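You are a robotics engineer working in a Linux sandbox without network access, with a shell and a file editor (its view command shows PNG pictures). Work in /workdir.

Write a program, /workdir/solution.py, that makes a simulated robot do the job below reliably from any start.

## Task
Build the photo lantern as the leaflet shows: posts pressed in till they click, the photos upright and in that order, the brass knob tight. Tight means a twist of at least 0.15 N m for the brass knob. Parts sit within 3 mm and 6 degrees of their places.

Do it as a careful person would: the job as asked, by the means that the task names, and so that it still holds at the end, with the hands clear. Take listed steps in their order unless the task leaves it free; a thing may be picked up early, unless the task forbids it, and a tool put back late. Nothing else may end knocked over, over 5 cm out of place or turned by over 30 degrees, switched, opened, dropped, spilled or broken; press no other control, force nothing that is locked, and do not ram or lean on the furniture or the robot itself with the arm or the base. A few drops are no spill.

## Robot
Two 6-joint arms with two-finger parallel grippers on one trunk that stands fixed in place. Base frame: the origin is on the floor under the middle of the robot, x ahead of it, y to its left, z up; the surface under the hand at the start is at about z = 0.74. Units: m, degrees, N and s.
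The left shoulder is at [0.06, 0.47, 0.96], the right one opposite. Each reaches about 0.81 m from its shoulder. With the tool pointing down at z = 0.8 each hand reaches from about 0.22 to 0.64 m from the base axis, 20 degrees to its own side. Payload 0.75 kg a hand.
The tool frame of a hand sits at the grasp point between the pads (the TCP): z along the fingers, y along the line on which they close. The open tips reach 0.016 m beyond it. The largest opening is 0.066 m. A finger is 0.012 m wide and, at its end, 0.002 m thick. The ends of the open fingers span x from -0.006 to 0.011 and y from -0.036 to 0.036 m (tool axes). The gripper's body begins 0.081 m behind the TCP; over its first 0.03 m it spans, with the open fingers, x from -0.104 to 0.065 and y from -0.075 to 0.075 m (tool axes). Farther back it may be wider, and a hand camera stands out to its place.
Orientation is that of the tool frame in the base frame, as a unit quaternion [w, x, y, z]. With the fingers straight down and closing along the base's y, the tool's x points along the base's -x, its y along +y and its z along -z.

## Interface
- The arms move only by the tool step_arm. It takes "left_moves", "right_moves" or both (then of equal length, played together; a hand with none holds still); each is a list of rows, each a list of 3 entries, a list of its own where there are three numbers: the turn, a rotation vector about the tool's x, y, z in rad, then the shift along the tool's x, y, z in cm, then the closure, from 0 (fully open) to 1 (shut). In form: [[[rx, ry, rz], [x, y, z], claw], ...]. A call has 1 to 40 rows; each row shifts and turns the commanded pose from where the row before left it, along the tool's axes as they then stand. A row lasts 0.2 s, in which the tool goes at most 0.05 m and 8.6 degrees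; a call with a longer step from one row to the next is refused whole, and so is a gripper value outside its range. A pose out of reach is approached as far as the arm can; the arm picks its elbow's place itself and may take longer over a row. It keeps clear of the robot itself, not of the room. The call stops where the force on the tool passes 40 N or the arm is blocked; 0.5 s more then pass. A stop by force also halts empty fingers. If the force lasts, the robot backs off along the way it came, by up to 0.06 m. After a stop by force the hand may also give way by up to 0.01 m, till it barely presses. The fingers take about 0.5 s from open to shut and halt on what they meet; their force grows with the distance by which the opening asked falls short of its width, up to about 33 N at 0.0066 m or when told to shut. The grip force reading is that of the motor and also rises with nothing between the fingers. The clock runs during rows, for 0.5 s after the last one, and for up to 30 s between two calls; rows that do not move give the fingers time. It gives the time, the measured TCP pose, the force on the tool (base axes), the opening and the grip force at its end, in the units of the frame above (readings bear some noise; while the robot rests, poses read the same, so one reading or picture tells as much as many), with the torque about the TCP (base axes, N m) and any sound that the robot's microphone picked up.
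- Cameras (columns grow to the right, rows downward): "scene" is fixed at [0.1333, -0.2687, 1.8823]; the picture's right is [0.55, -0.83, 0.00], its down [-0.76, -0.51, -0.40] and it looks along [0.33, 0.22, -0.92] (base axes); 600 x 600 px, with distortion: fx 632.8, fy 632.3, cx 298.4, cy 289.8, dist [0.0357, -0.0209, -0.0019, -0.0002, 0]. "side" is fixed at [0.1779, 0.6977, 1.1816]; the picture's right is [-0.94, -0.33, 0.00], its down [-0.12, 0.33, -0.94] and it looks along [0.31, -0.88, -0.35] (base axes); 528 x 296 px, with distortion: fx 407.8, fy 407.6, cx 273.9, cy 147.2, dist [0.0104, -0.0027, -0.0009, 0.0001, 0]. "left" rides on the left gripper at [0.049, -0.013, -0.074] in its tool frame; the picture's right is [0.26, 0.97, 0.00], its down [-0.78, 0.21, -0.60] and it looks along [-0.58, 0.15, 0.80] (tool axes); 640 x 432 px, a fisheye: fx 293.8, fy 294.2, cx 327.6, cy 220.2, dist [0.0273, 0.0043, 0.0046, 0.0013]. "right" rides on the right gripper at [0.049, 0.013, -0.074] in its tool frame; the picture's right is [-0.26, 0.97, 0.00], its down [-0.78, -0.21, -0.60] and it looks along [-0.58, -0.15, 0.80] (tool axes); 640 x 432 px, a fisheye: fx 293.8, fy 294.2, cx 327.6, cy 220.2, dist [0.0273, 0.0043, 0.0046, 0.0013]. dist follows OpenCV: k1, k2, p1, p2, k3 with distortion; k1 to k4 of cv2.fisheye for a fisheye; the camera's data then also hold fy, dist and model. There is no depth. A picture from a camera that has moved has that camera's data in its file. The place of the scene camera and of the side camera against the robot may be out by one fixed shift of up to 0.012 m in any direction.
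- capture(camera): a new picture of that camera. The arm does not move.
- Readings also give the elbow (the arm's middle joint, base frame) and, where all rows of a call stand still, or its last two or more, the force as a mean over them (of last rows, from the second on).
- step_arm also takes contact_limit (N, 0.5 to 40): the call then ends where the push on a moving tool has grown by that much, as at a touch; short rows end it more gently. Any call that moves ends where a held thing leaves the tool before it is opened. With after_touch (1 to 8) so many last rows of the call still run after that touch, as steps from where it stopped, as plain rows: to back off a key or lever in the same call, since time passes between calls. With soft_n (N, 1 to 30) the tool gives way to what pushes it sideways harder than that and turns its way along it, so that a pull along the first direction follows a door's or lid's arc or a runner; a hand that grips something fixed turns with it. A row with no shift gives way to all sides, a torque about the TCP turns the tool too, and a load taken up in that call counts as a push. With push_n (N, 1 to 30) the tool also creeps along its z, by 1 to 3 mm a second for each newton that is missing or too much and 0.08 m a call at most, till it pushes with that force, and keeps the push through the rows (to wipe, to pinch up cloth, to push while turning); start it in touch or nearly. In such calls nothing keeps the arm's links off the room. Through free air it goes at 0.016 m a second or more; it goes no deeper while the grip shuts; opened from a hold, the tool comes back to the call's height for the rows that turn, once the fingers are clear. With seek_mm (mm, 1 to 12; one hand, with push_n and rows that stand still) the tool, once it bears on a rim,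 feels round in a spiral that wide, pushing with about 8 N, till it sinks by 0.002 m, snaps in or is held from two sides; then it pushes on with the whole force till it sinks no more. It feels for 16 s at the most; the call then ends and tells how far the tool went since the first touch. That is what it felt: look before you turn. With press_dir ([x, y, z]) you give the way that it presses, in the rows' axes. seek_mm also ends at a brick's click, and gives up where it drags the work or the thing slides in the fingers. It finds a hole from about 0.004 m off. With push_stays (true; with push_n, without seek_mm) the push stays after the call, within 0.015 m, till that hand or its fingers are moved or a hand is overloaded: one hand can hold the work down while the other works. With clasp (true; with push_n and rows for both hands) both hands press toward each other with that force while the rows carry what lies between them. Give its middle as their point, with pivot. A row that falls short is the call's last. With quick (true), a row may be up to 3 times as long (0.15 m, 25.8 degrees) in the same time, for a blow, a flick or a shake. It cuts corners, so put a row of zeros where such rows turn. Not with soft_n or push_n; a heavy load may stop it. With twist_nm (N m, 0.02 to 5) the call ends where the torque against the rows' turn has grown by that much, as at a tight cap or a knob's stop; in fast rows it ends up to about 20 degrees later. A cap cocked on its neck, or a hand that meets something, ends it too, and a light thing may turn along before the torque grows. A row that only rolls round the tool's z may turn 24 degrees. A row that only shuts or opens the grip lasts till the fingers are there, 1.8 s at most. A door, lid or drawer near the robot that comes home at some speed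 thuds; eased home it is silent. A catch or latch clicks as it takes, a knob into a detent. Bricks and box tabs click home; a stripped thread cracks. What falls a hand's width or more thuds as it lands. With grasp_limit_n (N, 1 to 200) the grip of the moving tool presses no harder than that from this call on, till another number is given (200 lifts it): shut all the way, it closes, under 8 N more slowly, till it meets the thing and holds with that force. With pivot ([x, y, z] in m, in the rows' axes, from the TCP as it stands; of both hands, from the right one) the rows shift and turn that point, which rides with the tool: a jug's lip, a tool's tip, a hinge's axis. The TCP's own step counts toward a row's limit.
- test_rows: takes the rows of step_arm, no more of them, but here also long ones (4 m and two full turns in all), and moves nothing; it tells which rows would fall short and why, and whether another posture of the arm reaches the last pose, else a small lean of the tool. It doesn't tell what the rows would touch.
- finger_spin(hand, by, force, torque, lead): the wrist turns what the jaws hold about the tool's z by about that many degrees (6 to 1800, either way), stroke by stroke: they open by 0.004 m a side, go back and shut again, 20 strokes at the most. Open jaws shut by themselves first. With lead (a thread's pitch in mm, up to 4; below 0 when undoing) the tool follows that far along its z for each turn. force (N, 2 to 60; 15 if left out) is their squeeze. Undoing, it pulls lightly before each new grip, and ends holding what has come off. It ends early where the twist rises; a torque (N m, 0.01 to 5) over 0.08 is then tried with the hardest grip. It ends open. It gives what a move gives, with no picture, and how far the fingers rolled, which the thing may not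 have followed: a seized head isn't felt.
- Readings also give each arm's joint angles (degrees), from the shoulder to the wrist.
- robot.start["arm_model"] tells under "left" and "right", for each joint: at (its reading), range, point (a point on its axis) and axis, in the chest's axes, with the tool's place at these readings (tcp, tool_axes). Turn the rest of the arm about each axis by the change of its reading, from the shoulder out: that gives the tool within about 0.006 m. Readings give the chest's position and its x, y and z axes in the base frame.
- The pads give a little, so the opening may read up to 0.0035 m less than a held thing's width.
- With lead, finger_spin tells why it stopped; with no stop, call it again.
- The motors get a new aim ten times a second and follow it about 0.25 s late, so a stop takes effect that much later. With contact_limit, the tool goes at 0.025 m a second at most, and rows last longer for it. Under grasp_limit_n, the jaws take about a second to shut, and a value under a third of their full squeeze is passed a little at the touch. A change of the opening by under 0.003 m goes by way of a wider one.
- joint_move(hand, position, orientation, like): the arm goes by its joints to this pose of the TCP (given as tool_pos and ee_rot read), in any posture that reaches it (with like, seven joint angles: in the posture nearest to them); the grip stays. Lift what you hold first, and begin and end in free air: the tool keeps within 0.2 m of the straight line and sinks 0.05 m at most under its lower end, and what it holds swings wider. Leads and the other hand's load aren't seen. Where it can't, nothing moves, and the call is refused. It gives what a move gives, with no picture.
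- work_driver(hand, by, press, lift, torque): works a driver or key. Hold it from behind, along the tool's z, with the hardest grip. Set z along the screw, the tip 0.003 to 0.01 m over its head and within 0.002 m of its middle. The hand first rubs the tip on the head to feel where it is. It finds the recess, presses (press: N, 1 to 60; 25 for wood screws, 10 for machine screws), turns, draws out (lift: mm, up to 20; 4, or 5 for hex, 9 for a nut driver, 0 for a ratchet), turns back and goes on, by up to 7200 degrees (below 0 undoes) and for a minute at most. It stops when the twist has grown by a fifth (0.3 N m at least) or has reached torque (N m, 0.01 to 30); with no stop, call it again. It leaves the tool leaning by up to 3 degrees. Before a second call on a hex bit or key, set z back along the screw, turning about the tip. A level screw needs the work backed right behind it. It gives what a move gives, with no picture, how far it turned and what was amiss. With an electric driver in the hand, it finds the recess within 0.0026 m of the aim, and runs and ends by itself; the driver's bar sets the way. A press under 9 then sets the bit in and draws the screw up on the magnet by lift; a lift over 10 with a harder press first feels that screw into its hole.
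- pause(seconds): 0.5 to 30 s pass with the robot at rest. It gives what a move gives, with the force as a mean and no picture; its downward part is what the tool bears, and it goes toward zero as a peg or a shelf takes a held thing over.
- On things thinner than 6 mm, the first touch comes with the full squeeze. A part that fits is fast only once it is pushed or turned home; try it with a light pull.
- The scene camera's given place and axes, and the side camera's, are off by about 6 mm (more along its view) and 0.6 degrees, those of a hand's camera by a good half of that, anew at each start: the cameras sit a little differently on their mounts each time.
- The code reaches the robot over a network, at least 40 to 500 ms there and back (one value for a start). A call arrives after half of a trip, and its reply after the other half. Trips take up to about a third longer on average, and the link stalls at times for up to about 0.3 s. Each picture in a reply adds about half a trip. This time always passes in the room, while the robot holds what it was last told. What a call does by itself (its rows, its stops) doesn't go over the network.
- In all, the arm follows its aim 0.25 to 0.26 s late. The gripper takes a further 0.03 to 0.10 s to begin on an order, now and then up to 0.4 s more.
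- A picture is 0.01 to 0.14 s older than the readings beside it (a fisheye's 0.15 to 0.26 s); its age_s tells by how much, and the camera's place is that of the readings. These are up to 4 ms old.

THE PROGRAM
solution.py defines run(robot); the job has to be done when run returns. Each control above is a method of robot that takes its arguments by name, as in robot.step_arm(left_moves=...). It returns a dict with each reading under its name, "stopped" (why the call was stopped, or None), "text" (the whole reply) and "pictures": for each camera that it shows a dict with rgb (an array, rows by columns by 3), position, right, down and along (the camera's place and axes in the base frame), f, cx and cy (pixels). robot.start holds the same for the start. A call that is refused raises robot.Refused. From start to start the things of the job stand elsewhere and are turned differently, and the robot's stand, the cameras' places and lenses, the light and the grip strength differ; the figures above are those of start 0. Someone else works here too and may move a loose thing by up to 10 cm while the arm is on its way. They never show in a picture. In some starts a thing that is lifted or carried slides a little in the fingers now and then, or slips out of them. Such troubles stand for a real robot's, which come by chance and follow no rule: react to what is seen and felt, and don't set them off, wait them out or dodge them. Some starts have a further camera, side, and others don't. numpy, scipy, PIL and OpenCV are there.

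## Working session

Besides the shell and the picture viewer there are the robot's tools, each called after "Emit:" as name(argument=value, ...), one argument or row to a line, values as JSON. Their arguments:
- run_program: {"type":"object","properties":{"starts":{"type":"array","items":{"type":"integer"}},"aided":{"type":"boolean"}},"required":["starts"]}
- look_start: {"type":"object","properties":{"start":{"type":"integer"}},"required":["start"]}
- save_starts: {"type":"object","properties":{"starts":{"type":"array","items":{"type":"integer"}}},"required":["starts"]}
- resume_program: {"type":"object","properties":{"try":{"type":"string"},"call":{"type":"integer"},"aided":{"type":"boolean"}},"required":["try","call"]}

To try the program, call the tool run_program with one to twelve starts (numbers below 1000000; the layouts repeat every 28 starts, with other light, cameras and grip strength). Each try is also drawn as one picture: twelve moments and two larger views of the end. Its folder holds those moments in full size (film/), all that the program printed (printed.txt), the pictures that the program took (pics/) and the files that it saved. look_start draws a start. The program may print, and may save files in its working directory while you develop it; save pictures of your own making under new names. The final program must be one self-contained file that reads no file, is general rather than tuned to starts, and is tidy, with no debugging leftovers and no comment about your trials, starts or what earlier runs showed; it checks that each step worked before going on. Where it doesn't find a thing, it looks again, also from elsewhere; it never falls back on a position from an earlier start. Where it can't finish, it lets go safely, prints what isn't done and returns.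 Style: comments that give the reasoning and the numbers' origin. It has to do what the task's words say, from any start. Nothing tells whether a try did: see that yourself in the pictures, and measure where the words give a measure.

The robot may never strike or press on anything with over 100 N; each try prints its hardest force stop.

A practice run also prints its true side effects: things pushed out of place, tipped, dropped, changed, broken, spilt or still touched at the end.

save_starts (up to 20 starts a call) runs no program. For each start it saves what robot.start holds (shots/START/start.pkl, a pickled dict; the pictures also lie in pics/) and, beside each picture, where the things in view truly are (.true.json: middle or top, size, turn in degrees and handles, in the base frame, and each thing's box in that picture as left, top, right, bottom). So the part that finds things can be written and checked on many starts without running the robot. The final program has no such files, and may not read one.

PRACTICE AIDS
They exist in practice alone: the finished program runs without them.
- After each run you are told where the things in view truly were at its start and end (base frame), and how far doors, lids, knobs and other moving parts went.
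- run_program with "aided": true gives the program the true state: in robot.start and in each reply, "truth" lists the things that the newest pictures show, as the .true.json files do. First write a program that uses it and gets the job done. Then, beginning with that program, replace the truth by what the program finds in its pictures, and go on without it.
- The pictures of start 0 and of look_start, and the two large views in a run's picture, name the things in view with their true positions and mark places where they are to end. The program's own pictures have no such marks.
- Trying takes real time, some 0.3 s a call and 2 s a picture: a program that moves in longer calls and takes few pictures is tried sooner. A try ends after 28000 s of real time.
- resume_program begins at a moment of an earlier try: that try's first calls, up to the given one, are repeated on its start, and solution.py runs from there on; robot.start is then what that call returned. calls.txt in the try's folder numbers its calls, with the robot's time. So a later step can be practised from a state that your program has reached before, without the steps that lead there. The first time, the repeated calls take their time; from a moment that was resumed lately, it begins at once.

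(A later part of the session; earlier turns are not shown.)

```bash
cd /workdir; cat src/60_bench* 
```

```text
# ---------------------------------------------------------------------------
# The bench: where everything is, and free ways between things
# ---------------------------------------------------------------------------

ROOM = 25 * MM      # kept free round a travelling hand; the soft arm strays about half as far
LIFT = 28 * MM      # twice the depth of the rack and the stands
PARK = 0.32, 0.70, 1.03, 0  # beside the shoulder, out of the scene camera's sight of the board
# Places from which a hand overlooks the table, and its heading. y counts toward the arm's own side.
LOOKOUTS = (0.30, 0.40, 1.03, 0), (0.42, 0.33, 1.03, -90 * DEG), (0.28, 0.12, 1.05, 0), (0.46, 0.30, 1.05, 0)


class Bench(Kit):
    def __init__(self, robot):
        super().__init__()
        self.robot, self.troubles = robot, (Trouble, robot.Refused)
        self.arms = self.right, self.left = Arm(robot, "right"), Arm(robot, "left")
        self.trunk = Thing("trunk", trunk_shape(), pose((self.left.shoulder + self.right.shoulder) / 2))
        self.scene = camera_pose(robot.start["pictures"]["scene"])
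        for arm in self.arms:
            arm.find_camera(robot.start["pictures"][arm.side])

    def other(self, arm):
        return self.left if arm is self.right else self.right

    def resting(self):
        return [part for part in self.parts if part not in (self.left.load, self.right.load)]

    def placed(self):
        """The things whose places are known."""
        return [self.board, *(part for part in self.resting() if not (part.carrier or part).lost)]

    def group(self, part):
        return [part, *(other for other in self.parts if other.carrier is part)]

    # -- Seeing

    def look(self, arm, wanted=None, again=True):
        """Takes a picture with this hand, and brings the hand's pose and the parts' up to date.

        A part that should show but doesn't is marked as lost. For the wanted one, that is trouble.
        """
        view, cov = arm.snap()
        other, things = self.other(arm), self.placed()
        blinds = other.body(3 * MM) + [part for part in self.parts if part not in (*things, arm.load)]
        if arm.load:
            self.check_grip(view, arm, things)
            view.riders.append(arm.load.at(arm.grip, 2 * MM))
        if arm.unsure() > 2.5 * MM:
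            view.find_self(things, cov, blinds)
        priors = {part: (part.pose, part.cov + part.stir) for part in things[1:] if not part.carrier}
        fit = view.fit(things, {view: (arm.tool, cov), **priors}, blinds, (8, 4, 3))
        note_fit(fit)
        if max(fit.share(), fit.share(self.board) - 0.05) < SEEN and fit.count() > ENOUGH:
            for part, (at, _) in priors.items():
                part.pose = at
            arm.forget()
            if again:
                return self.look(arm, wanted, False)
            raise Trouble(f"the {arm.side} hand's picture doesn't show what it should")
        arm.learn(view.anchor, fit.cov[view])
        for part, (at, _) in priors.items():
            group, found = self.group(part), fit
            if fit.count(*group) > ENOUGH and (part is wanted or fit.share(*group) < 0.4):
                others = [thing for thing in things if thing not in group] + blinds
                found = view.track(group, part.stir, loosely(part.pose), others)
                part.lost = found.share() < part.faint
                note_fit(found, part)
            if part.lost:
                part.pose = at
            elif fit.count(*group) > 8:
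                part.cov = found.cov[part]
        if other.load:
            self.check_grip(view, other, things + other.body(1.2 * MM))
        if wanted and wanted.lost:
            raise Trouble(f"the {wanted.name} isn't where it was")
        return view

    @staticmethod
    def check_grip(view, arm, things):
        """Finds the held part in the fingers. It can slide along their pads, and swing between them."""
        load, axes = arm.load, arm.tool[:3, :3]
        swing = np.r_[np.cross(axes[:, 1], load.pose[:3, 3] - carry(arm.tool, TIP)), axes[:, 1]]
        slips = np.c_[both(axes)[:, [0, 2]] * 3 * MM, swing * 4 * DEG]
        found = view.track([load], spread(0.3, 0.15), slips @ slips.T + spread(0.5, 0.5), things)
        note_fit(found, load)
        if found.share() > load.faint:
            load.cov, arm.grip = found.cov[load], inverse(arm.tool) @ load.pose
        load.pose = arm.tool @ arm.grip

    def close_up(self, thing, arms, nearest=0.2):
        """A look at the thing from where one of these hands sees it largest, if there is such a place."""
        places = []
        for arm, heading, pitch, far in itertools.product(arms, range(0, 360, 20), (0, 20, 40, 60), (1, 1.3, 1.7)):
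            # The camera sees best past the fingers about 22 degrees off their line.
            in_sight = arm.mount[:3, 3] + turn(-22 * DEG * Y) @ Z * nearest * far
            tool = pose(thing.middle - 10 * MM * Z, tipped(heading, -pitch) @ DOWN) @ pose(-in_sight)
            places.append((arm.strain(tool) + 2, arm, tool))
        best = np.inf, None, None
        for cost, arm, tool in [(0, arm, arm.tool) for arm in arms] + sorted(places, key=lambda place: place[0]):
            if cost < min(best[0], MARGINAL):
                pixels = arm.imagined_view(tool).marks([thing], self.placed() + self.other(arm).body(), 2).pixels
                area = cv2.contourArea(cv2.convexHull(pixels.astype(np.float32))) if len(pixels) else 0
                cost += (2800 * thing.radius) ** 2 / (area + 1)  # about 3 for a full view from close by
                if cost < best[0] and self.room(arm, tool, OPEN, enough=2 * ROOM, q=arm.solve(tool)[0]) > 1.6 * ROOM:
                    best = cost, arm, tool
        cost, arm, tool = best
        note("   close up", round(cost, 1), arm and (arm.side, (tool[:3, 3] / MM).round()))
        if cost < 4 * MARGINAL:
            if tool is not arm.tool:
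                self.travel(arm, tool, OPEN)
            return self.look(arm)

    def scene_view(self):
        for arm in self.arms:
            self.park(arm)
        return View(self.robot.capture(camera="scene")["pictures"]["scene"], self.scene)

    def views(self, scene):
        """One view of the table after another: the scene camera's, then the hands' from several places."""
        yield scene or self.scene_view()
        for place, arm in itertools.product(LOOKOUTS, self.arms):
            if not arm.load:
                if place not in LOOKOUTS[:2]:
                    self.park(self.other(arm))
                self.park(arm, place)
                with contextlib.suppress(Trouble):
                    yield self.look(arm)

    def search(self, scene=None, least=1):
        """Looks for all lost parts, in as many views as it takes. Returns the views."""
        found = {part: (0.0, None) for part in (self.base, *self.posts, *self.photos, *self.strewn) if part.lost}

        def accept(part, score):
            if part.lost and found[part][0] > score:
                part.pose, part.lost = found[part][1], False
                part.cov = loosely(part.pose) / 4 + part.stir

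        def find(view, part, likely):
            others = [self.leaflet, *self.placed()[1:]]
            if len(self.group(part)) > 1:
                return find_lantern(view, self.group(part), [self.board, *others])
            return find_part(view, part, self.board, others, [likely, self.landing(part)] if part.fallen else [likely])

        views = []
        for view in self.views(scene):
            views.append(view)
            for part in [part for part in found if part.lost]:
                now = find(view, part, part.pose)
                note("   found", part.name, round(now[0], 2), now[1] is not None and ((now[1][:3, 3] / MM).round(), round(tilt_of(now[1]) / DEG)))
                part.fallen |= now[0] < part.faint + 0.07 and len(views) >= least
                if part.fallen and now[0] > 0.15:  # only a view from close by shows how it lies
                    with contextlib.suppress(Trouble):
                        now = find(self.close_up(part.at(now[1]), self.arms) or view, part, now[1])
                    note("   close", part.name, round(now[0], 2), now[1] is not None and ((now[1][:3, 3] / MM).round(), round(tilt_of(now[1]) / DEG)))
                found[part] = max(found[part], now, key=lambda both: both[0])
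                accept(part, part.faint + 0.07)
            if not any(part.lost for part in found) and len(views) >= least:
                break
        for part in found:  # a doubtful find is tested from close by before the hand closes
            accept(part, 0.2)
        return views

    def landing(self, part):
        """Where the part comes to rest if it is let go over its seat. The knob stays on top of the thread."""
        return shifted(self.base.pose @ part.seat, part.entry * Z * (part is self.knob))

    def survey(self):
        """Finds the board, which sets the frame for everything else, and then the parts."""
        stands = [pose(np.array(place) * MM) for place in RACK_PLACES]
        stands += [pose(np.array(place) * MM, turn(-3 * DEG * Y)) for place in STAND_PLACES]  # photos lean a little
        standing = self.posts + self.photos
        for part, at in zip(standing, stands):
            part.carrier, part.own, part.lost = self.board, at, False
        view = self.scene_view()
        blinds = self.left.body(10 * MM) + self.right.body(10 * MM)
        if find_board(view, self.board, standing, blinds) < 0.25:
            self.board.pose = np.eye(4)
            raise Trouble("the project board isn't in sight")
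        self.scene = view.anchor
        find_leaflet(view, self.leaflet, self.board, standing + blinds)
        for part in standing:
            part.carrier, part.own = None, part.pose
            part.cov = spread((0.4, 0.4, 0.2), 1) if part in self.posts else spread((0.5, 1, 0.2), (0.2, 1, 0.5))
        # Two views from each hand, with the wrist rolled between them, also show how the arms err.
        name_photos(self.search(view, least=5), self.photos, self.board, self.parts)

    # -- Moving

    def room(self, arm, tool, width, without=(), enough=ROOM, q=None):
        """The least distance from the hand at this pose, or from what it holds, to anything else.

        With the joint angles q, the forearm, the other arm and the board's top count too.
        """
        movers = arm.hand(tool, width) + ([arm.load.at(tool @ arm.grip)] if arm.load not in (None, *without) else [])
        obstacles = [thing for thing in (self.board, self.leaflet, self.trunk, *self.resting()) if thing not in without]
        least = enough
        if q is not None:
            other = self.other(arm)
            movers.append(arm.links(q)[1])
            obstacles += other.body() + ([other.load] if other.load else [])
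            least = min(least, *(carry(m.pose, m.shape.skin)[:, 2].min() - BOARD_Z for m in movers))
        for mover, obstacle in itertools.product(movers, obstacles):
            least = mover.distance(obstacle, least) if least > 0 else least
        return least

    def height(self, thing):
        """Of the thing's lowest point over the board or the table."""
        skin = carry(thing.pose, thing.shape.skin)
        return (skin[:, 2] - np.where(norm(beyond_board(self.board, skin)) < 3 * MM, BOARD_Z, TABLE_Z)).min()

    def travel(self, arm, tool, width=None):
        """Takes the hand to a pose, as high over the table as it must."""
        wide = arm.width if width is None else max(arm.width, width)
        ends = [arm.tool, tool]
        rooms = [self.room(arm, end, wide, q=arm.solve(end)[0]) for end in ends]
        best = -np.inf, None
        for rise, back in ((None, 0), (0, 0), (0.04, 0), (0.08, 0), (0.04, 0.08), (0.13, 0), (0.08, 0.16),
                           (0.13, 0.08), (0.2, 0.05), (0.27, 0.1)):
            stations = [arm.q]
            for end in ends if rise is not None else ():
                inward = (arm.shoulder - end[:3, 3]) * (1, 1, 0)
                lift = max(ends[0][2, 3], ends[1][2, 3]) + rise - end[2, 3]
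                over = shifted(end, lift * Z + back * inward / norm(inward))
                stations.append(np.clip(arm.solve(over)[0], LOWEST, HIGHEST))
            path = self.through(arm, stations + [arm.solve(tool)[0]])
            spare = 0.0
            for q in path:
                at = arm.tool_at(q)
                wanted = min(ROOM, *(r - 2 * MM + 0.15 * norm(at[:3, 3] - end[:3, 3]) for r, end in zip(rooms, ends)))
                spare = min(spare, self.room(arm, at, wide, enough=max(wanted, MM), q=q) - wanted)
                if spare < best[0]:
                    break
            if spare > best[0]:
                best = spare, path
            if spare >= 0:
                break
        note("   travel", arm.side, rise, back, round(best[0], 4), len(best[1]), np.round(rooms, 3))
        if best[0] < -ROOM / 2:
            raise Trouble("no free way")
        if width is not None:
            arm.claw = 1 - width / OPEN
        arm.play(best[1], rest=1, pace=48 * MM)

    @staticmethod
    def through(arm, stations):
        """Rows' joint angles through the stations: 30 mm or 7 degrees a row."""
        fine = np.concatenate([np.linspace(a, b, 8) for a, b in zip(stations, stations[1:])])
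        tools = [arm.chain(q)[2] for q in fine]
        steps = np.array([gap(a, b) for a, b in zip(tools[1:], tools)])
        way = np.cumsum(np.r_[0, np.maximum(norm(steps[:, :3]) / 0.03, norm(steps[:, 3:]) / (7 * DEG))])
        return np.array([np.interp(eased(way[-1]) * way[-1], way, joint) for joint in fine.T]).T

    def park(self, arm, place=PARK):
        aside = upright(*place * np.tile((1, np.sign(arm.shoulder[1])), 2)) @ pose(axes=DOWN)
        if norm(gap(aside, arm.tool)) > 0.15:
            self.travel(arm, aside)
```

```bash
cd /workdir; cat src/70_plan* 
```

```text
# ---------------------------------------------------------------------------
# Planning: which hand holds a part how, where to build, and where to put a part aside
# ---------------------------------------------------------------------------

LOOSE = 8 * MM  # the fingers open this much wider than a part to let go of it
RELAY = 2.5     # the cost of putting a part down and taking it up again


def opening(part):
    return min(OPEN, part.width + 22 * MM)


def cheapest(choices):
    return min(choices, key=lambda choice: choice[0])


def routes(takes, ends):
    """What a part's way costs: direct, with a change of hold, and from one hand to the other by way of the board.

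    takes and ends are the costs at its two ends, by arm and hold.
    """
    return (takes + ends).min(), (takes.min(1) + ends.min(1)).min() + RELAY, takes.min() + ends.min() + 2.5 * RELAY


def facing(arm, part, at, grasp):
    """The part's ways round at that pose; first those in which the hand leans toward its shoulder."""
    toward = (arm.shoulder - at[:3, 3]) * (1, 1, 0)
    return part.turns[np.argsort(-(at @ part.turns @ grasp)[:, :3, 0] @ toward)]


class Planner(Bench):
    def effort(self, arm, part, tool, lift, width, limit=np.inf):
        """How awkward it is to have the hand at a part, also so much higher, and to come and go along the fingers."""
        poses, strain = (shifted(tool, lift * Z), tool, tool @ pose(-part.approach * Z)), 0.0
        for at in poses:
            strain = max(strain, arm.strain(at))
            if strain >= limit:
                return np.inf
        *fingers, palm = arm.hand(tool, width)
        ground = min(*map(self.height, fingers), self.height(palm) - 5 * MM)
        room = min(self.room(arm, at, width, (part,), 15 * MM) for at in poses)
        if ground < -1.5 * MM or room <= 0:
            return np.inf
        return strain + 2 * (1 - room / (15 * MM)) ** 2 + MARGINAL * (ground < 0.5 * MM or room < 2 * MM)

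    def best_grasp(self, arm, part, hold):
        """The cost of taking the part so from its best side, and the grasp: the tool's pose against the part."""
        best, lift = (np.inf, None), self.lift_for(part)
        for grasp in facing(arm, part, part.pose, hold.tool) @ hold.tool:
            best = cheapest([best, (self.effort(arm, part, part.pose @ grasp, lift, opening(part), best[0]), grasp)])
        return best[0] + hold.cost, best[1]

    def best_end(self, arm, part, grasp, place, clear):
        """The cost, the way round and the drop that are best for bringing the part to a place in this grasp."""
        best = np.inf, None, None
        for drop, way in itertools.product(part.drops, facing(arm, part, place, grasp)):
            cost = self.effort(arm, part, shifted(place @ way @ grasp, drop * Z), clear - drop, part.width + LOOSE, best[0])
            best = cheapest([best, (cost + drop / (10 * MM), way, drop)])
        return best

    def off_seat(self, part):
        """Where the part is against its seat, in the base's axes."""
        return (inverse(self.base.pose) @ part.pose)[:3, 3] - part.seat[:3, 3]

    def lift_for(self, part):
        """How far the part has to rise before it can go sideways."""
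        off = self.off_seat(part)
        return max(LIFT, part.clear - off[2]) if norm(off[:2]) < 20 * MM else LIFT

    # -- Tables of costs, by arm and hold

    def table(self, part, cost):
        return np.array([[cost(arm, hold) for hold in part.holds] for arm in self.arms])

    def takes(self, part):
        return self.table(part, lambda arm, hold: self.best_grasp(arm, part, hold)[0])

    def ends(self, part, place=None):
        """For putting the part down at a place, or else for building it in."""
        at, clear = (self.base.pose @ part.seat, part.clear) if place is None else (place, LIFT)
        return self.table(part, lambda arm, hold: self.best_end(arm, part, hold.tool, at, clear)[0]
                          if place is not None or hold in part.fitting_holds else np.inf)

    def rough(self, part, at, holds):
        """A quick estimate that counts only the reach."""
        return self.table(part, lambda arm, hold: arm.strain(at @ facing(arm, part, at, hold.tool)[0] @ hold.tool)
                          if hold in holds else np.inf)

    def rough_ends(self, part, seat):
        return self.rough(part, shifted(seat, (part.clear + 20 * MM) * Z), part.fitting_holds)

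    def choose(self, part, costs):
        """The arm and grasp for the cheapest entry."""
        if costs.min() == np.inf:
            raise Trouble(f"no hand can bring the {part.name} there")
        i, j = np.unravel_index(costs.argmin(), costs.shape)
        return self.arms[i], self.best_grasp(self.arms[i], part, part.holds[j])[1]

    @contextlib.contextmanager
    def when_due(self, part, spot=np.eye(4)):
        """Imagines the bench at this part's turn, with the lantern at that spot (or out of the way)."""
        kept = [other.own for other in self.parts]
        for earlier in self.parts[:self.parts.index(part)]:
            earlier.pose = spot @ earlier.seat
        try:
            yield
        finally:
            for other, own in zip(self.parts, kept):
                other.own = own

    def free_places(self, part, path, axes=np.eye(3)):
        """Where the part could lie, clear of the base along its path, and the room round it there.

        These are on the board, or in line with it near its ends, where parts of the kit may lie anyway.
        """
        others = [self.board, self.leaflet, *(other for other in self.parts if other is not part)]
        others += [self.base.at(at) for at in path]
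        half = abs(part.shape.skin @ axes[:2].T).max() + 8 * MM
        for x, y in itertools.product(np.arange(-0.15, 0.151, 0.025), np.arange(-0.5, 0.501, 0.025)):
            if abs(x) + half < BOARD_HALF[0] * MM and abs(abs(y) - BOARD_HALF[1] * MM) > half:
                at = laid(part.shape, self.board.pose @ pose((x, y, 0), axes), self.board)
                room = min(part.at(at).distance(other, 80 * MM) for other in others)
                if room > 15 * MM:
                    yield at, room

    def handy_places(self, part, arm, axes, count):
        """A few free places, apart from each other, with plenty of room and at an easy reach."""
        def cost(place):
            at, room = place
            return abs(norm((at[:3, 3] - arm.shoulder)[:2]) - 0.35) + 0.3 * norm(gap(at, part.pose)[:2]) - 2 * room

        chosen = []
        for at, _ in sorted(self.free_places(part, [], axes), key=cost):
            if len(chosen) < count and all(norm(gap(at, other)[:2]) > 60 * MM for other in chosen):
                chosen.append(at)
        return chosen

    def best_tipping(self, part):
        """Where to put a toppled part next: upright, or else on its side in a way from which it can be stood up."""
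        takes, best = self.takes(part), (np.inf, None)
        for i, arm in enumerate(self.arms):
            if takes[i].min() < best[0]:
                stands = self.handy_places(part, arm, np.eye(3), 4) if part in self.strewn else [part.source]
                ends = [self.ends(part, at)[i] for at in stands]
                best = cheapest([best, *(((takes[i] + end).min(), at) for end, at in zip(ends, stands))])
                for yaw in range(0, 360, 45):
                    if stands and takes[i].min() + 2 * RELAY < best[0]:
                        for at in self.handy_places(part, arm, tipped(yaw, 90), 2):
                            there = self.ends(part, at)[i]
                            best = cheapest([best, ((takes[i] + there).min() + (there + ends).min() + RELAY, at)])
        note("   tipping cost", round(best[0], 1))
        return best[1]

    def best_place(self, part, path):
        """The free place from which the part is best built in, with the lantern at the path's end."""
        takes = self.takes(part)
        with self.when_due(part, path[-1]):
            ends = self.ends(part)
        guesses = []
        for at, room in self.free_places(part, path):
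            there = self.rough(part, shifted(at, part.approach * Z), part.holds)
            extra = 2 * norm(gap(at, part.pose)[:2]) - min(room / (40 * MM), 1)
            guesses.append(((takes + there).min() + min(routes(there, ends)[:2]) + extra, extra, at))
        best, tried = (np.inf, None), [part.pose]
        for guess, cost, at in sorted(guesses, key=lambda guess: guess[0]):
            if guess + 0.7 < best[0] and min(norm(at[:2, 3] - other[:2, 3]) for other in tried) > 30 * MM:
                tried.append(at)
                cost += (takes + self.ends(part, at)).min()
                if cost < best[0]:
                    with self.when_due(part, path[-1]):
                        part.pose = at
                        best = cheapest([best, (cost + min(routes(self.takes(part), ends)[:2]), at)])
        note("   place cost", round(best[0], 1), len(tried))
        return best[1]

    # -- Where to build. Both hands reach over the lantern only in a small patch in front of the robot.

    def takes_when_due(self, parts):
        takes = {}
        for part in parts:
            with self.when_due(part):
                takes[part] = self.takes(part)
        return takes

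    def photo_cost(self, spot, takes):
        """The cost of putting in all photos with the base there, and the best side for the first."""
        ends = [self.rough_ends(self.photos[0], spot @ side) for side in SIDES]
        return min((sum((takes[photo] + ends[(first + i) % 4]).min() for i, photo in enumerate(self.photos)), first)
                   for first in range(4))

    def spots(self):
        """Costs and poses of the spots on the board to build at, the best first."""
        post = self.posts[0]
        takes = self.takes_when_due([post, *self.photos, *self.strewn])
        note("TAKES", {p.name[:3]: round(float(t.min()), 1) for p, t in takes.items() if t.min() > 2})

        @functools.cache
        def other_cost(x, y):
            middle = upright(x, y, BOARD_Z)
            corners = carry(middle, np.array(square(CORNER, BASE_TOP)) * MM)
            cost = max((takes[post] + self.rough_ends(post, pose(corner))).min() for corner in corners)
            for part in self.strewn:  # one that is out of reach for now mustn't rule out every spot
                cost += min(routes(np.minimum(takes[part], 3 * MARGINAL), self.rough_ends(part, middle @ part.seat)))
            return cost

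        nearest = max(0.32, self.board.pose[0, 3] - (BOARD_HALF[0] - 71) * MM)
        places = itertools.product(nearest + np.arange(4) * 0.012, np.arange(-0.072, 0.073, 0.012), np.arange(-42, 43, 7))
        spots = []
        for spot in (self.base.pose, *(upright(x, y, BOARD_Z, yaw * DEG) for x, y, yaw in places)):
            cost = other_cost(*spot[:2, 3]) + (spot is not self.base.pose)
            if cost < np.inf and norm(beyond_board(self.board, carry(spot, np.array(square(56, 0)) * MM))).max() == 0:
                spots.append((cost + self.photo_cost(spot, takes)[0], spot))
        return sorted(spots, key=lambda spot: spot[0])

    def slide_to(self, spot):
        """The cost, the base's poses and the parts in the way, for the best way to slide the base to the spot."""
        start = np.r_[self.base.pose[:2, 3], BOARD_Z, yaw_of(self.base.pose)]
        change = np.r_[spot[:3, 3], yaw_of(spot)] - start
        change[3] = wrap(change[3], 90 * DEG)
        count = int((norm(change[:2]) + 0.08 * abs(change[3])) / 0.03) + 2
        best = np.inf, None, None
        for (x, y), yaw in itertools.product(((0.5, 0.5), (0, 1), (1, 0)), (0.5, 0, 1)):
            via = start + change * (x, y, 0, yaw)
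            path = [upright(*at) for at in (*np.linspace(start, via, count), *np.linspace(via, start + change, count)[1:])]

            def meets(thing):
                wanted = min(12 * MM, self.base.distance(thing, 15 * MM) - 3 * MM)
                return any(self.base.at(at).distance(thing, wanted) < wanted for at in path)

            if not any(map(meets, (self.board, *self.posts, *self.photos))):
                blockers = [part for part in self.strewn if meets(part)]
                best = cheapest([best, (RELAY * len(blockers) + 0.1 * abs(x - y), path, blockers)])
        return best

    def plan_slide(self):
        """The base's path to the best spot, and the parts that are in its way."""
        best = np.inf, None, None
        for cost, spot in self.spots()[:40]:
            if cost < best[0]:
                more, path, blockers = self.slide_to(spot)
                best = cheapest([best, (cost + more, path, blockers)])
        note("SPOT", round(best[0], 2), best[1] and ((best[1][-1][:2, 3] / MM).round(), round(wrap(yaw_of(best[1][-1]) / DEG, 90)), [p.name for p in best[2]]))
        if best[0] == np.inf:
            raise Trouble("the base can't be brought within reach of both hands")
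        return best[1:]

    def sliding_grasp(self, path):
        """The arm and grasp that are best to slide the base along the path."""
        best = np.inf, None, None
        for arm, hold, way in itertools.product(self.arms, self.base.holds, self.base.turns):
            cost, grasp = hold.cost, way @ hold.tool
            for at in (path[-1], *path[:-1:2]):
                if cost < best[0]:
                    cost = max(cost, hold.cost + self.effort(arm, self.base, at @ grasp, 0, opening(self.base)))
            best = cheapest([best, (cost, arm, grasp)])
        if best[0] == np.inf:
            raise Trouble("no hand can slide the base")
        return best[1:]
```

```bash
cd /workdir; cat src/80_steps*; cat dev/hook.py; cat tmp/exp.py
```

```text
# ---------------------------------------------------------------------------
# Handling parts
# ---------------------------------------------------------------------------

TOUCH = 22  # N; above all that the joints' friction shows in the force reading
FEEL = 6.5  # N; above what it shows while the hand sinks slowly
# Where to aim when a part doesn't go in: at the seen place first, then round it by about the error of sight.
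AIMS = [np.zeros(3)] * 3 + [MM * point for radius in (0.8, 1.4) for point in ring(radius, 0, sides=5)]


class Handler(Planner):
    def reach_for(self, part, arm, grasp, width):
        """Brings the open fingers round the part, looking at it on the way."""
        self.park(self.other(arm))
        before = [other.lost for other in self.parts]
        self.travel(arm, part.pose @ grasp @ pose(-part.approach * Z), width)
        self.look(arm, part.carrier or part)
        if part is self.base and before != [other.lost for other in self.parts]:
            raise Trouble("something has been moved, perhaps into the base's way")
        arm.settle(part.pose @ grasp @ pose(-part.approach * Z), TIP, 2 * MM, 5 * MM, 2 * DEG, 4)
        arm.glide(shifted(part.pose @ grasp, 3 * MM * Z), contact_limit=TOUCH)
        self.look(arm, part.carrier or part)
        arm.settle(part.pose @ grasp, TIP, 0.8 * MM, 1 * MM)

    @staticmethod
    def close_on(part, arm):
        arm.set_width(0)
        note("   width", arm.width)
        if not arm.grips(part):
            part.carrier, part.own = None, part.pose
            part.lost = part.fallen = True
            raise Trouble(f"the fingers didn't close on the {part.name}")

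    def take(self, part, arm, grasp):
        note("TAKE", part.name, arm and (arm.side, round(180 - tilt_of(grasp) / DEG)), self.robot.n)
        self.reach_for(part, arm, grasp, opening(part))
        self.close_on(part, arm)
        arm.load, arm.grip, arm.clicked = part, inverse(arm.tool) @ part.pose, False
        part.cov = spread(1, 1.5)  # closing fingers shift it a little
        if norm(self.off_seat(part)[:2]) > 20 * MM and (part in self.strewn or not part.fallen):
            part.source = part.pose

    def lift(self, arm):
        """Draws the held part straight out of its hole, slot or seat."""
        part = arm.load
        out = part.pose[:3, 2] if tilt_of(part.pose) < 5 * DEG else Z
        arm.glide(shifted(arm.tool, self.lift_for(part) * out), 5 * MM)
        self.look(arm)

    @staticmethod
    def sink(arm, place, to, push):
        """Lowers the held part to a height over a place. Returns whether it got there with less than that push (N).

        The force reads about 2 N on the way down, and 2 to 4 N more for each millimetre that the hand stays behind.
        """
        asked = height = arm.load.pose[2, 3] - place[2, 3]
        while height > to and not (arm.clicked and arm.load.name == "post"):
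            asked = min(asked, height) - np.clip(height - max(to, 0) - 4 * MM, 3 * MM, 15 * MM)
            reply = arm.glide(shifted(place, asked * Z) @ inverse(arm.grip), GENTLE, free=False)
            height = arm.load.pose[2, 3] - place[2, 3]
            state("sink %.1f" % (asked / MM), arm, place, reply)
            behind = (height - asked) / MM
            if np.clip(arm.force[2], behind, 5 * behind) > push:
                return False
        return True

    def inspect(self, arm, wanted, in_doubt=False):
        """A look at the held part. A hand sees its photo only edge-on, so then the other hand looks too."""
        self.look(arm, wanted)
        if in_doubt or arm.load in self.photos:
            with contextlib.suppress(Trouble):
                self.close_up(arm.load, [self.other(arm)], 0.26)

    def bring(self, arm, goal, entry, clear):
        """Carries the held part over its goal (a stand-in) and feels it in. Returns how far it may drop."""
        part = arm.load
        cost, way, drop = self.best_end(arm, part, inverse(arm.grip), goal.pose, clear)
        note("BRING", part.name, round(cost, 2), drop)
        if cost == np.inf:
            raise Trouble(f"the {part.name} can't be brought there as it is held")
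        goal.own = goal.own @ way

        def over(height, aside=0):
            """The tool's pose for that height, and the part's foot in the tool's frame."""
            return shifted(goal.pose, height * Z + aside) @ inverse(arm.grip), carry(arm.grip, part.shape.box[0][2] * Z)

        self.travel(arm, over(clear)[0])
        self.inspect(arm, goal.carrier)
        if arm.strain(over(entry)[0]) == np.inf:
            raise Trouble(f"the {part.name} has turned in the fingers")
        arm.settle(*over(clear), 2 * MM, 5 * MM, 2 * DEG, 6)
        for misses, aside in enumerate(AIMS):
            arm.glide(over(entry + 4 * MM, aside)[0], 5 * MM)
            if not entry:
                return drop
            self.inspect(arm, goal.carrier, misses > 1)
            ok = arm.settle(*over(entry + 2 * MM, aside), 0.5 * MM, 1 * MM, 0.6 * DEG)
            state("settled %s" % ok, arm, goal.pose)
            if part is self.knob:  # its thread carries it till it is turned
                return drop
            if self.sink(arm, shifted(goal.pose, aside), max(entry - 5 * MM, 0.4 * entry), FEEL):
                return drop
        self.base.lost = True  # a wide part hides the lantern
        raise Trouble(f"the {part.name} doesn't go in")

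    @staticmethod
    def release(part, arm):
        arm.load = None
        arm.relax()
        arm.set_width(part.width + LOOSE)
        arm.glide(arm.tool @ pose(-part.approach * Z))

    def put_down(self, arm, place):
        """On the board or table, or back into the rack or a stand."""
        part = arm.load
        slotted = part not in self.strewn and tilt_of(place) < 10 * DEG
        goal = part.at(place)
        self.bring(arm, goal, TENON * MM * slotted, LIFT)
        self.sink(arm, goal.pose, -8 * MM, FEEL)
        if part.pose[2, 3] > place[2, 3] + 7 * MM:
            raise Trouble(f"something is under the {part.name}")
        arm.load, part.pose = None, pose((*part.pose[:2, 3], place[2, 3]), goal.pose[:3, :3])
        part.cov = loosely(place) / 4 + part.stir
        self.release(part, arm)
        self.look(arm, part)

    def put_aside(self, part, path):
        """Moves the part to a handier place, off the base's path. Returns whether there is one."""
        place = self.best_place(part, path)
        if place is not None:
            self.relay(part, place)
        return place is not None

    def relay(self, part, place):
        note("MOVE", part.name, (part.pose[:3, 3] / MM).round(), (place[:3, 3] / MM).round(), round(tilt_of(part.pose) / DEG), round(tilt_of(place) / DEG))
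        arm, grasp = self.choose(part, self.takes(part) + self.ends(part, place))
        self.take(part, arm, grasp)
        self.lift(arm)
        self.put_down(arm, place)

    def stand_up(self, part):
        for _ in range(3):
            if part.toppled and part.tipping_holds and (place := self.best_tipping(part)) is not None:
                self.relay(part, place)
        if part.toppled:
            raise Trouble(f"the {part.name} has fallen over and can't be stood up")

    def free_hands(self):
        """After trouble: puts back what a hand still holds, and takes the hands out from between things."""
        for arm in self.arms:
            arm.call("pause", seconds=0.5)
            part = arm.load
            if part and part is not self.base:
                if arm.grips(part):
                    self.lift(arm)
                    self.put_down(arm, part.source)
                    continue
                # It has slipped out. Till it is found, the hands keep clear of the place below.
                arm.load, part.lost, part.fallen = None, True, True
                part.pose = laid(part.shape, part.pose, self.board) if part in self.strewn else part.source
            if arm.claw == 1:
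                arm.load = None
                arm.set_width(arm.width + LOOSE)
            if self.room(arm, arm.tool, arm.width, q=arm.q) < ROOM:
                arm.glide(arm.tool @ pose(-45 * MM * Z))
        self.level_base()

    def level_base(self):
        if not self.base.lost:
            self.base.pose = upright(*self.base.pose[:2, 3], BOARD_Z, yaw_of(self.base.pose))
            self.base.cov = loosely(self.base.pose) / 16


# ---------------------------------------------------------------------------
# The leaflet's steps
# ---------------------------------------------------------------------------

ROLL = 140 * DEG   # the wrist rolls this far either way in a stroke on the knob
PITCH = 1 * MM     # of the stud's thread
TIGHT = 0.205      # N m as read: the 0.15 asked for, the wrist's friction of 0.03, and the reading's noise
ATTEMPTS = 6


class Builder(Handler):
    def place_base(self):
        """Slides the base, which is too heavy to carry by one side, to where both hands can work on it."""
        path, blockers = self.plan_slide()
        for part in blockers:
            if not self.put_aside(part, path):
                raise Trouble(f"the {part.name} is in the base's way")
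        if norm(gap(path[-1], path[0])) > MM:
            self.slide(path)
        cost, first_side = self.photo_cost(self.base.pose, self.takes_when_due(self.photos))
        if cost == np.inf:
            raise Trouble("the base isn't within reach of both hands")
        # The corners farthest from the arm come first, so that the hand never reaches over a post.
        arm = min(self.arms, key=lambda arm: norm(arm.shoulder - self.posts[0].middle))
        corners = np.array(square(CORNER, BASE_TOP)) * MM
        self.give_seats(corners[np.argsort(-norm(carry(self.base.pose, corners) - arm.shoulder))], first_side)
        for part in self.strewn:  # a part close to the base may be out of reach once the lantern has grown
            with self.when_due(part, self.base.pose):
                later, ends = self.takes(part), self.ends(part)
            if min(routes(later, ends)) > routes(self.takes(part), ends)[1] + 1:
                self.put_aside(part, [self.base.pose])

    def slide(self, path):
        arm, grasp = self.sliding_grasp(path)
        self.take(self.base, arm, grasp)
        arm.glide(path[len(path) // 2] @ inverse(arm.grip), 5 * MM, free=False)
        lead, most = np.zeros(6), np.array([20 * MM, 20 * MM, 0, 0, 0, 8 * DEG])
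        for _ in range(4):  # the soft arm trails its command under the drag, so the command has to lead
            arm.glide(nudged(path[-1], lead) @ inverse(arm.grip), 5 * MM, rest=1, free=False)
            self.base.cov = loosely(path[-1]) / 2 + STANDING
            self.look(arm)
            miss = gap(path[-1], self.base.pose)
            note("   slid", miss[:3] / MM, miss[3:] / DEG, arm.force)
            if norm(miss[:2]) < 4 * MM and abs(miss[5]) < 2 * DEG:
                break
            lead = np.clip(lead + miss, -most, most)
        arm.load = None
        self.level_base()
        self.release(self.base, arm)
        self.look(arm, self.base)

    def fit(self, part):
        if self.seated(part):  # it has fallen into its place
            return self.build_in(part, self.landing(part))
        self.stand_up(part)
        takes, ends = self.takes(part), self.ends(part)
        for _ in range(2 * (part in self.strewn)):
            if np.argmin(routes(takes, ends)) and self.put_aside(part, [self.base.pose]):
                takes = self.takes(part)
        arm, grasp = self.choose(part, takes + ends)
        note("PART", part.name, round((takes + ends).min(), 2))
        self.take(part, arm, grasp)
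        self.lift(arm)
        goal = part.at(part.seat)
        goal.carrier = self.base
        drop = self.bring(arm, goal, part.entry, part.clear)
        if part in self.posts:
            self.press_home(arm, goal)
        elif part is self.knob:
            self.start_thread(arm, goal)
        else:
            self.set_in(arm, goal, drop)

    def seated(self, part):
        """Whether the part is seen in its seat. Its top is what a camera sees best."""
        top = part.shape.box[1][2] * Z
        off = carry(part.pose, top) - carry(self.landing(part), top)
        note("SEATED", off / MM, round(tilt_of(part.pose) / DEG, 1)) if norm(off) < .02 else None
        if part is self.knob:  # nowhere but on the stud could it stay up there
            return norm(off) < 8 * MM and not part.toppled
        return part not in self.posts and norm(off[:2]) < 4.5 * MM and off[2] < 2.5 * MM and tilt_of(part.pose) < 4 * DEG

    def build_in(self, part, at=None):
        """From now on the part rides on the base: in its seat, or at that pose."""
        for arm in self.arms:
            arm.load = None
        part.carrier, part.lost = self.base, False
        part.own = part.seat if at is None else inverse(self.base.pose) @ at

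    def press_home(self, arm, goal):
        post = arm.load
        self.sink(arm, goal.pose, -8 * MM, 25)  # it clicks at about 12 N
        if not arm.clicked:
            raise Trouble("the post didn't click")
        self.build_in(post)
        self.release(post, arm)

    def set_in(self, arm, goal, drop):
        """Lowers the part till it rests, and sees that it is home, before and after letting go."""
        part = arm.load
        for push in (FEEL, 2 * FEEL, 3 * FEEL):
            if self.sink(arm, goal.pose, drop or -8 * MM, push) and not drop:
                self.base.lost = True
                raise Trouble(f"nothing carries the {part.name}")
            arm.relax()
            self.inspect(arm, self.base)
            if self.off_seat(part)[2] < drop + 2.5 * MM or tilt_of(part.pose) > 4 * DEG:  # askew, it would only jam
                break
        if self.off_seat(part)[2] > drop + 2.5 * MM:
            raise Trouble(f"the {part.name} sticks")
        arm.load, part.pose, part.cov = None, goal.pose, spread((1, 1, 1 + drop / MM / 2), 1)
        self.release(part, arm)
        self.look(arm, part)
        if not self.seated(part):
            raise Trouble(f"the {part.name} isn't in its seat")
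        self.build_in(part)

    # -- The knob. The fingertips are 4 mm off the tool's axis, so the hand circles round the stud as it rolls.

    def rolled(self, arm, grasp, roll, press=0.0):
        """The tool's pose at the knob with the wrist at that roll."""
        at = shifted(self.knob.pose, -press * Z)
        return at @ upright(0, 0, 0, arm.solve(at @ grasp)[0][5] - roll) @ grasp

    def roll_to(self, arm, grasp, end, press=0.0, **options):
        rolls = np.linspace(arm.q[5], end, int(abs(end - arm.q[5]) / (8 * DEG)) + 2)[1:]
        arm.play([arm.solve(self.rolled(arm, grasp, roll, press))[0] for roll in rolls], free=not press, **options)

    def stroke(self, arm, grasp):
        """Turns the knob clockwise as far as the wrist goes. Returns whether it has come tight."""
        start, snug = arm.q[5], False
        try:
            self.roll_to(arm, grasp, ROLL, 1.5 * MM, twist_nm=0.11)
        except Trouble as stop:
            snug = "torque grew" in str(stop)
            if not snug:
                raise
        height = self.off_seat(self.knob)[2] - PITCH * (arm.q[5] - start) / (2 * np.pi)
        self.knob.own = shifted(self.knob.seat, max(height, 0) * Z)
        note("   #%d stroke" % self.robot.n, round(height / MM, 1), round(arm.q[5] / DEG), snug, arm.torque, arm.force)
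        # Once snug, the twist grows by 0.004 N m a degree, till the fingers slip. One reading may be chance.
        firm, end = 0, min(arm.q[5] + 120 * DEG, ROLL + 20 * DEG)
        while snug and firm < 3 and arm.q[5] < end:
            self.roll_to(arm, grasp, arm.q[5] + 6 * DEG, 0.2 * MM, rest=3)
            firm += arm.torque[2] > TIGHT
            note("   twist", arm.torque[2])
        return firm == 3

    def start_thread(self, arm, goal):
        """Sets the knob on the stud with the wrist wound back, so that the thread has caught when the fingers open."""
        knob, grasp = self.knob, inverse(arm.grip)
        self.roll_to(arm, grasp, -ROLL)
        self.look(arm, self.base)
        place, grasp = upright(*goal.pose[:3, 3], yaw_of(knob.pose)), inverse(arm.grip)
        ok = arm.settle(shifted(place, (knob.entry + 2 * MM) * Z) @ grasp, arm.grip[:3, 3], 0.5 * MM, 1 * MM, 0.6 * DEG, 16)
        state("settled %s" % ok, arm, place)
        self.sink(arm, place, knob.entry / 2, FEEL)
        self.build_in(knob, self.landing(knob))
        self.stroke(arm, grasp)
        self.release(knob, arm)

    def tighten(self):
        knob, grasp, width = self.knob, self.knob.holds[0].tool, self.knob.width + 12 * MM
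        arm, _ = self.choose(knob, self.ends(knob))
        self.reach_for(knob, arm, inverse(knob.pose) @ self.rolled(arm, grasp, -ROLL), width)
        for _ in range(12):  # its 6 mm of thread take eight strokes
            self.close_on(knob, arm)
            self.tight = self.stroke(arm, grasp)
            if self.tight:
                return self.release(knob, arm)
            arm.relax()
            arm.set_width(width)
            self.roll_to(arm, grasp, -ROLL)
            self.look(arm, self.base)
            arm.settle(self.rolled(arm, grasp, -ROLL), TIP, 1 * MM, 1.5 * MM, tries=4)
        raise Trouble("the knob doesn't come tight")

    # -- The whole job

    def give_up(self):
        """Puts down what is held, as near to a support as the hand gets, and takes the hands away."""
        with contextlib.suppress(*self.troubles):
            self.free_hands()
        for arm in self.arms:
            if part := arm.load:
                with contextlib.suppress(*self.troubles):
                    self.sink(arm, laid(part.shape, part.pose, self.board), -8 * MM, FEEL)
                with contextlib.suppress(*self.troubles):
                    self.release(part, arm)

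    def build(self):
        """Always works on the first step that isn't done. After trouble it begins anew, with empty hands."""
        steps = [("find the kit", self.survey, None), ("bring the base within reach", self.place_base, None)]
        steps += [(f"fit the {part.name}", functools.partial(self.fit, part), part) for part in self.parts[1:]]
        steps.append(("tighten the knob", self.tighten, None))
        done, failures, troubled = set(), collections.Counter(), False
        while open_steps := [(name, step) for name, step, part in steps if not (part.carrier if part else step in done)]:
            name, step = open_steps[0]
            if failures[step] == ATTEMPTS:
                self.give_up()
                break
            try:
                if troubled:
                    self.free_hands()
                if done and any(part.lost for part in self.parts):
                    self.search()
                step()
                done.add(step)
                troubled = False
            except self.troubles as trouble:
                note("TROUBLE", self.robot.n, name, trouble)
                print(f"{name}: {trouble}")
                failures[step] += 1
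                troubled = True
        for arm in self.arms:
            with contextlib.suppress(*self.troubles):
                self.park(arm)
        print("Not done: " + ", ".join(name for name, _ in open_steps) if open_steps else "The lantern is built.")


def run(robot):
    Builder(robot).build()


# ===== DEV HOOK =====
import pickle, time, traceback, os
np.set_printoptions(precision=2, suppress=True, linewidth=200)
cv2.setNumThreads(1)
LOOKS, CALLS = [], []


class Spy:
    def __init__(s, r):
        s.r, s.start, s.Refused, s.t, s.truth = r, r.start, r.Refused, 0, {}
        s.n = 0

    def __getattr__(s, name):
        def f(**k):
            o = getattr(s.r, name)(**k)
            s.n += 1
            s.t = o.get('t', s.t)
            s.truth = o.get('truth', s.truth)
            CALLS.append((s.n, name, k, {a: b for a, b in o.items() if a != 'pictures'},
                          {c: {a: b for a, b in p.items() if a != 'rgb'} for c, p in o['pictures'].items()}))
            return o
        return f


def snapshot(b):
    keep = lambda o: {k: (b.parts.index(v) if isinstance(v, Part) else v) for k, v in vars(o).items()
                      if isinstance(v, (np.ndarray, np.bool_, float, int, bool, str, Part, type(None)))}
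    return pickle.loads(pickle.dumps(dict(things=[keep(t) for t in [*b.parts, b.board, b.leaflet]], arms=[keep(a) for a in b.arms])))


def restore(b, s):
    for o, d in zip([*b.parts, b.board, b.leaflet, *b.arms], s['things'] + s['arms']):
        vars(o).update({"lost": False, **d})
    for a in b.arms:
        a.load = None if a.load is None else b.parts[a.load]
    for p in b.parts:
        p.carrier = b.parts[p.carrier] if isinstance(p.carrier, int) else None


LOG = []


def note(*a):
    LOG.append(' '.join(str(x) for x in a))
    if ECHO:
        print(LOG[-1])


ECHO = False


FITS = []


def note_fit(fit, part=None):
    FITS.append(('%s=%.2f/%d' % (part.name[:3].upper(), fit.share(), sum(fit.shown.values()))) if part else '%.2f ' % fit.share() +
                ' '.join('%s:%.2f/%d' % (t.name[:3], fit.share(t), fit.shown[t]) for t in fit.shown if fit.shown[t] > 25 and fit.share(t) < .4))


def state(tag, arm, seat, reply=None):
    low = pose(arm.load.shape.box[0][2] * Z)
    g = both(seat[:3, :3].T) @ gap(arm.load.pose @ low, seat @ low)
    note('   #%d' % arm.robot.n, tag, (g[:3] / MM).round(1), (g[3:] / DEG).round(1), arm.force,
         [l for l in reply["text"].split("\n") if not l.startswith(("left", "right", "chest", "t:"))] or '' if reply else "")


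_look = Bench.look


def look(self, arm, *a, **k):
    holder = arm if arm.load else self.other(arm)
    before = snapshot(self); t0 = time.process_time(); tool = arm.tool; grip = holder.grip
    n = self.robot.n + 1
    FITS.clear()
    try:
        return _look(self, arm, *a, **k)
    finally:
        LOOKS.append((n, arm.side, before, snapshot(self)))
        g = gap(arm.tool, tool)
        slid = gap(pose(-TIP) @ holder.grip @ inverse(grip) @ pose(TIP), np.eye(4)) if holder.load else np.zeros(6)
        note('  #%d t%.0f look %s' % (n, self.robot.t, arm.side[0]), (g[:3] / MM).round(1), (g[3:] / DEG).round(1), ' '.join(FITS), '%.1fs' % (time.process_time() - t0),
             *(['SLID' if norm(slid[:3]) > 2.8 * MM or norm(slid[3:]) > 2.5 * DEG else 'seen', (slid[:3] / MM).round(1), (slid[3:] / DEG).round(1)] if holder.load else []))


Bench.look = look


def survey_truth(self):
    th = {}
    posts = []
    for t in self.robot.start['truth']:
        th[t['name'].split()[-1] if 'photo' not in t['name'] else t['name']] = t
    t = th['spring photo']; a = (t['yaw'] + 90) * DEG
    c = np.array(t['centre']) - turn(a * Z) @ [.0225, .15, 0]
    B = self.board.pose = upright(c[0], c[1], BOARD_Z, a)
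    self.leaflet.pose = B @ pose((.304, 0, -.009))
    for p in self.parts:
        p.lost = False; p.cov = spread((1.5, 1.5, .1), (.1, .1, 1))
        if p.name in th:
            t = th[p.name]; p.pose = laid(p.shape, upright(*t['centre'][:2], t['foot_top_z'][0], (t['yaw'] + 90) * DEG), self.board)
    for p, at in zip(self.posts, RACK_PLACES):
        p.pose, p.cov = B @ pose(np.array(at) * MM), spread((.4, .4, .2), 1)
    for p, i in zip(self.photos, (0, 3, 1, 2)):
        p.pose, p.cov = B @ pose(np.array(STAND_PLACES[i]) * MM, turn(-3 * DEG * Y)), spread((.5, 1, .2), (.2, 1, .5))


if AIDED:
    Bench.survey = survey_truth
_run = run


def run(robot):
    t0 = time.time()
    try:
        _run(Spy(robot))
    except Exception:
        note('\n'.join(l[:200] for l in traceback.format_exc().split('\n') if '^^' not in l)); print(traceback.format_exc()[-150:])
    open('log.txt', 'w').write('\n'.join(LOG) + '\n')
    pickle.dump((LOOKS, CALLS, {k: v for k, v in robot.start.items()}), open('rec.pkl', 'wb'))
    print('real %.0f cpu %.0f' % (time.time() - t0, time.process_time()))


def _run(robot):
    self = Builder(robot)
    self.survey()
    rng = np.random.default_rng(int(abs(robot.start['left_tool_pos'][1]) * 1e4))
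    def tru(part):
        t = [t for t in robot.truth if part.name in t['name'].split()[-1]]
        t = min(t, key=lambda t: norm(np.array(t['centre']) - part.middle)) if t else None
        note('TRUTH', part.name, t and (t['centre'], t.get('tilt')), part.middle.round(3) * 1000, round(tilt_of(part.pose) / DEG), part.lost)
    for part in (self.votive, self.knob, self.cowl, self.posts[0]):
        try:
            costs = self.takes(part) + np.array([tilt_of(h.tool) * 3 for h in part.holds])
            arm, grasp = self.choose(part, costs)
            self.take(part, arm, grasp); self.lift(arm)
            at = self.handy_places(self.votive, arm, np.eye(3), 1)[0]
            tool = pose(at[:3, 3] + (.09 + .06 * (part.name == 'post')) * Z, tipped(np.arctan2(*(at[:3, 3] - arm.shoulder)[1::-1]) / DEG, rng.uniform(15, 40)) @ DOWN)
            self.travel(arm, tool)
            arm.set_width(OPEN); arm.set_width(0)
        except Trouble as e:
            note('TROUBLE in set-up', e)
        for attempt in range(3):
            try:
                self.free_hands()
                if any(p.lost for p in self.parts): self.search()
                tru(part)
                self.stand_up(part)
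                tru(part)
                break
            except Trouble as e:
                note('TROUBLE', robot.n, e); tru(part)
        if part.lost:
            part.lost = False
```

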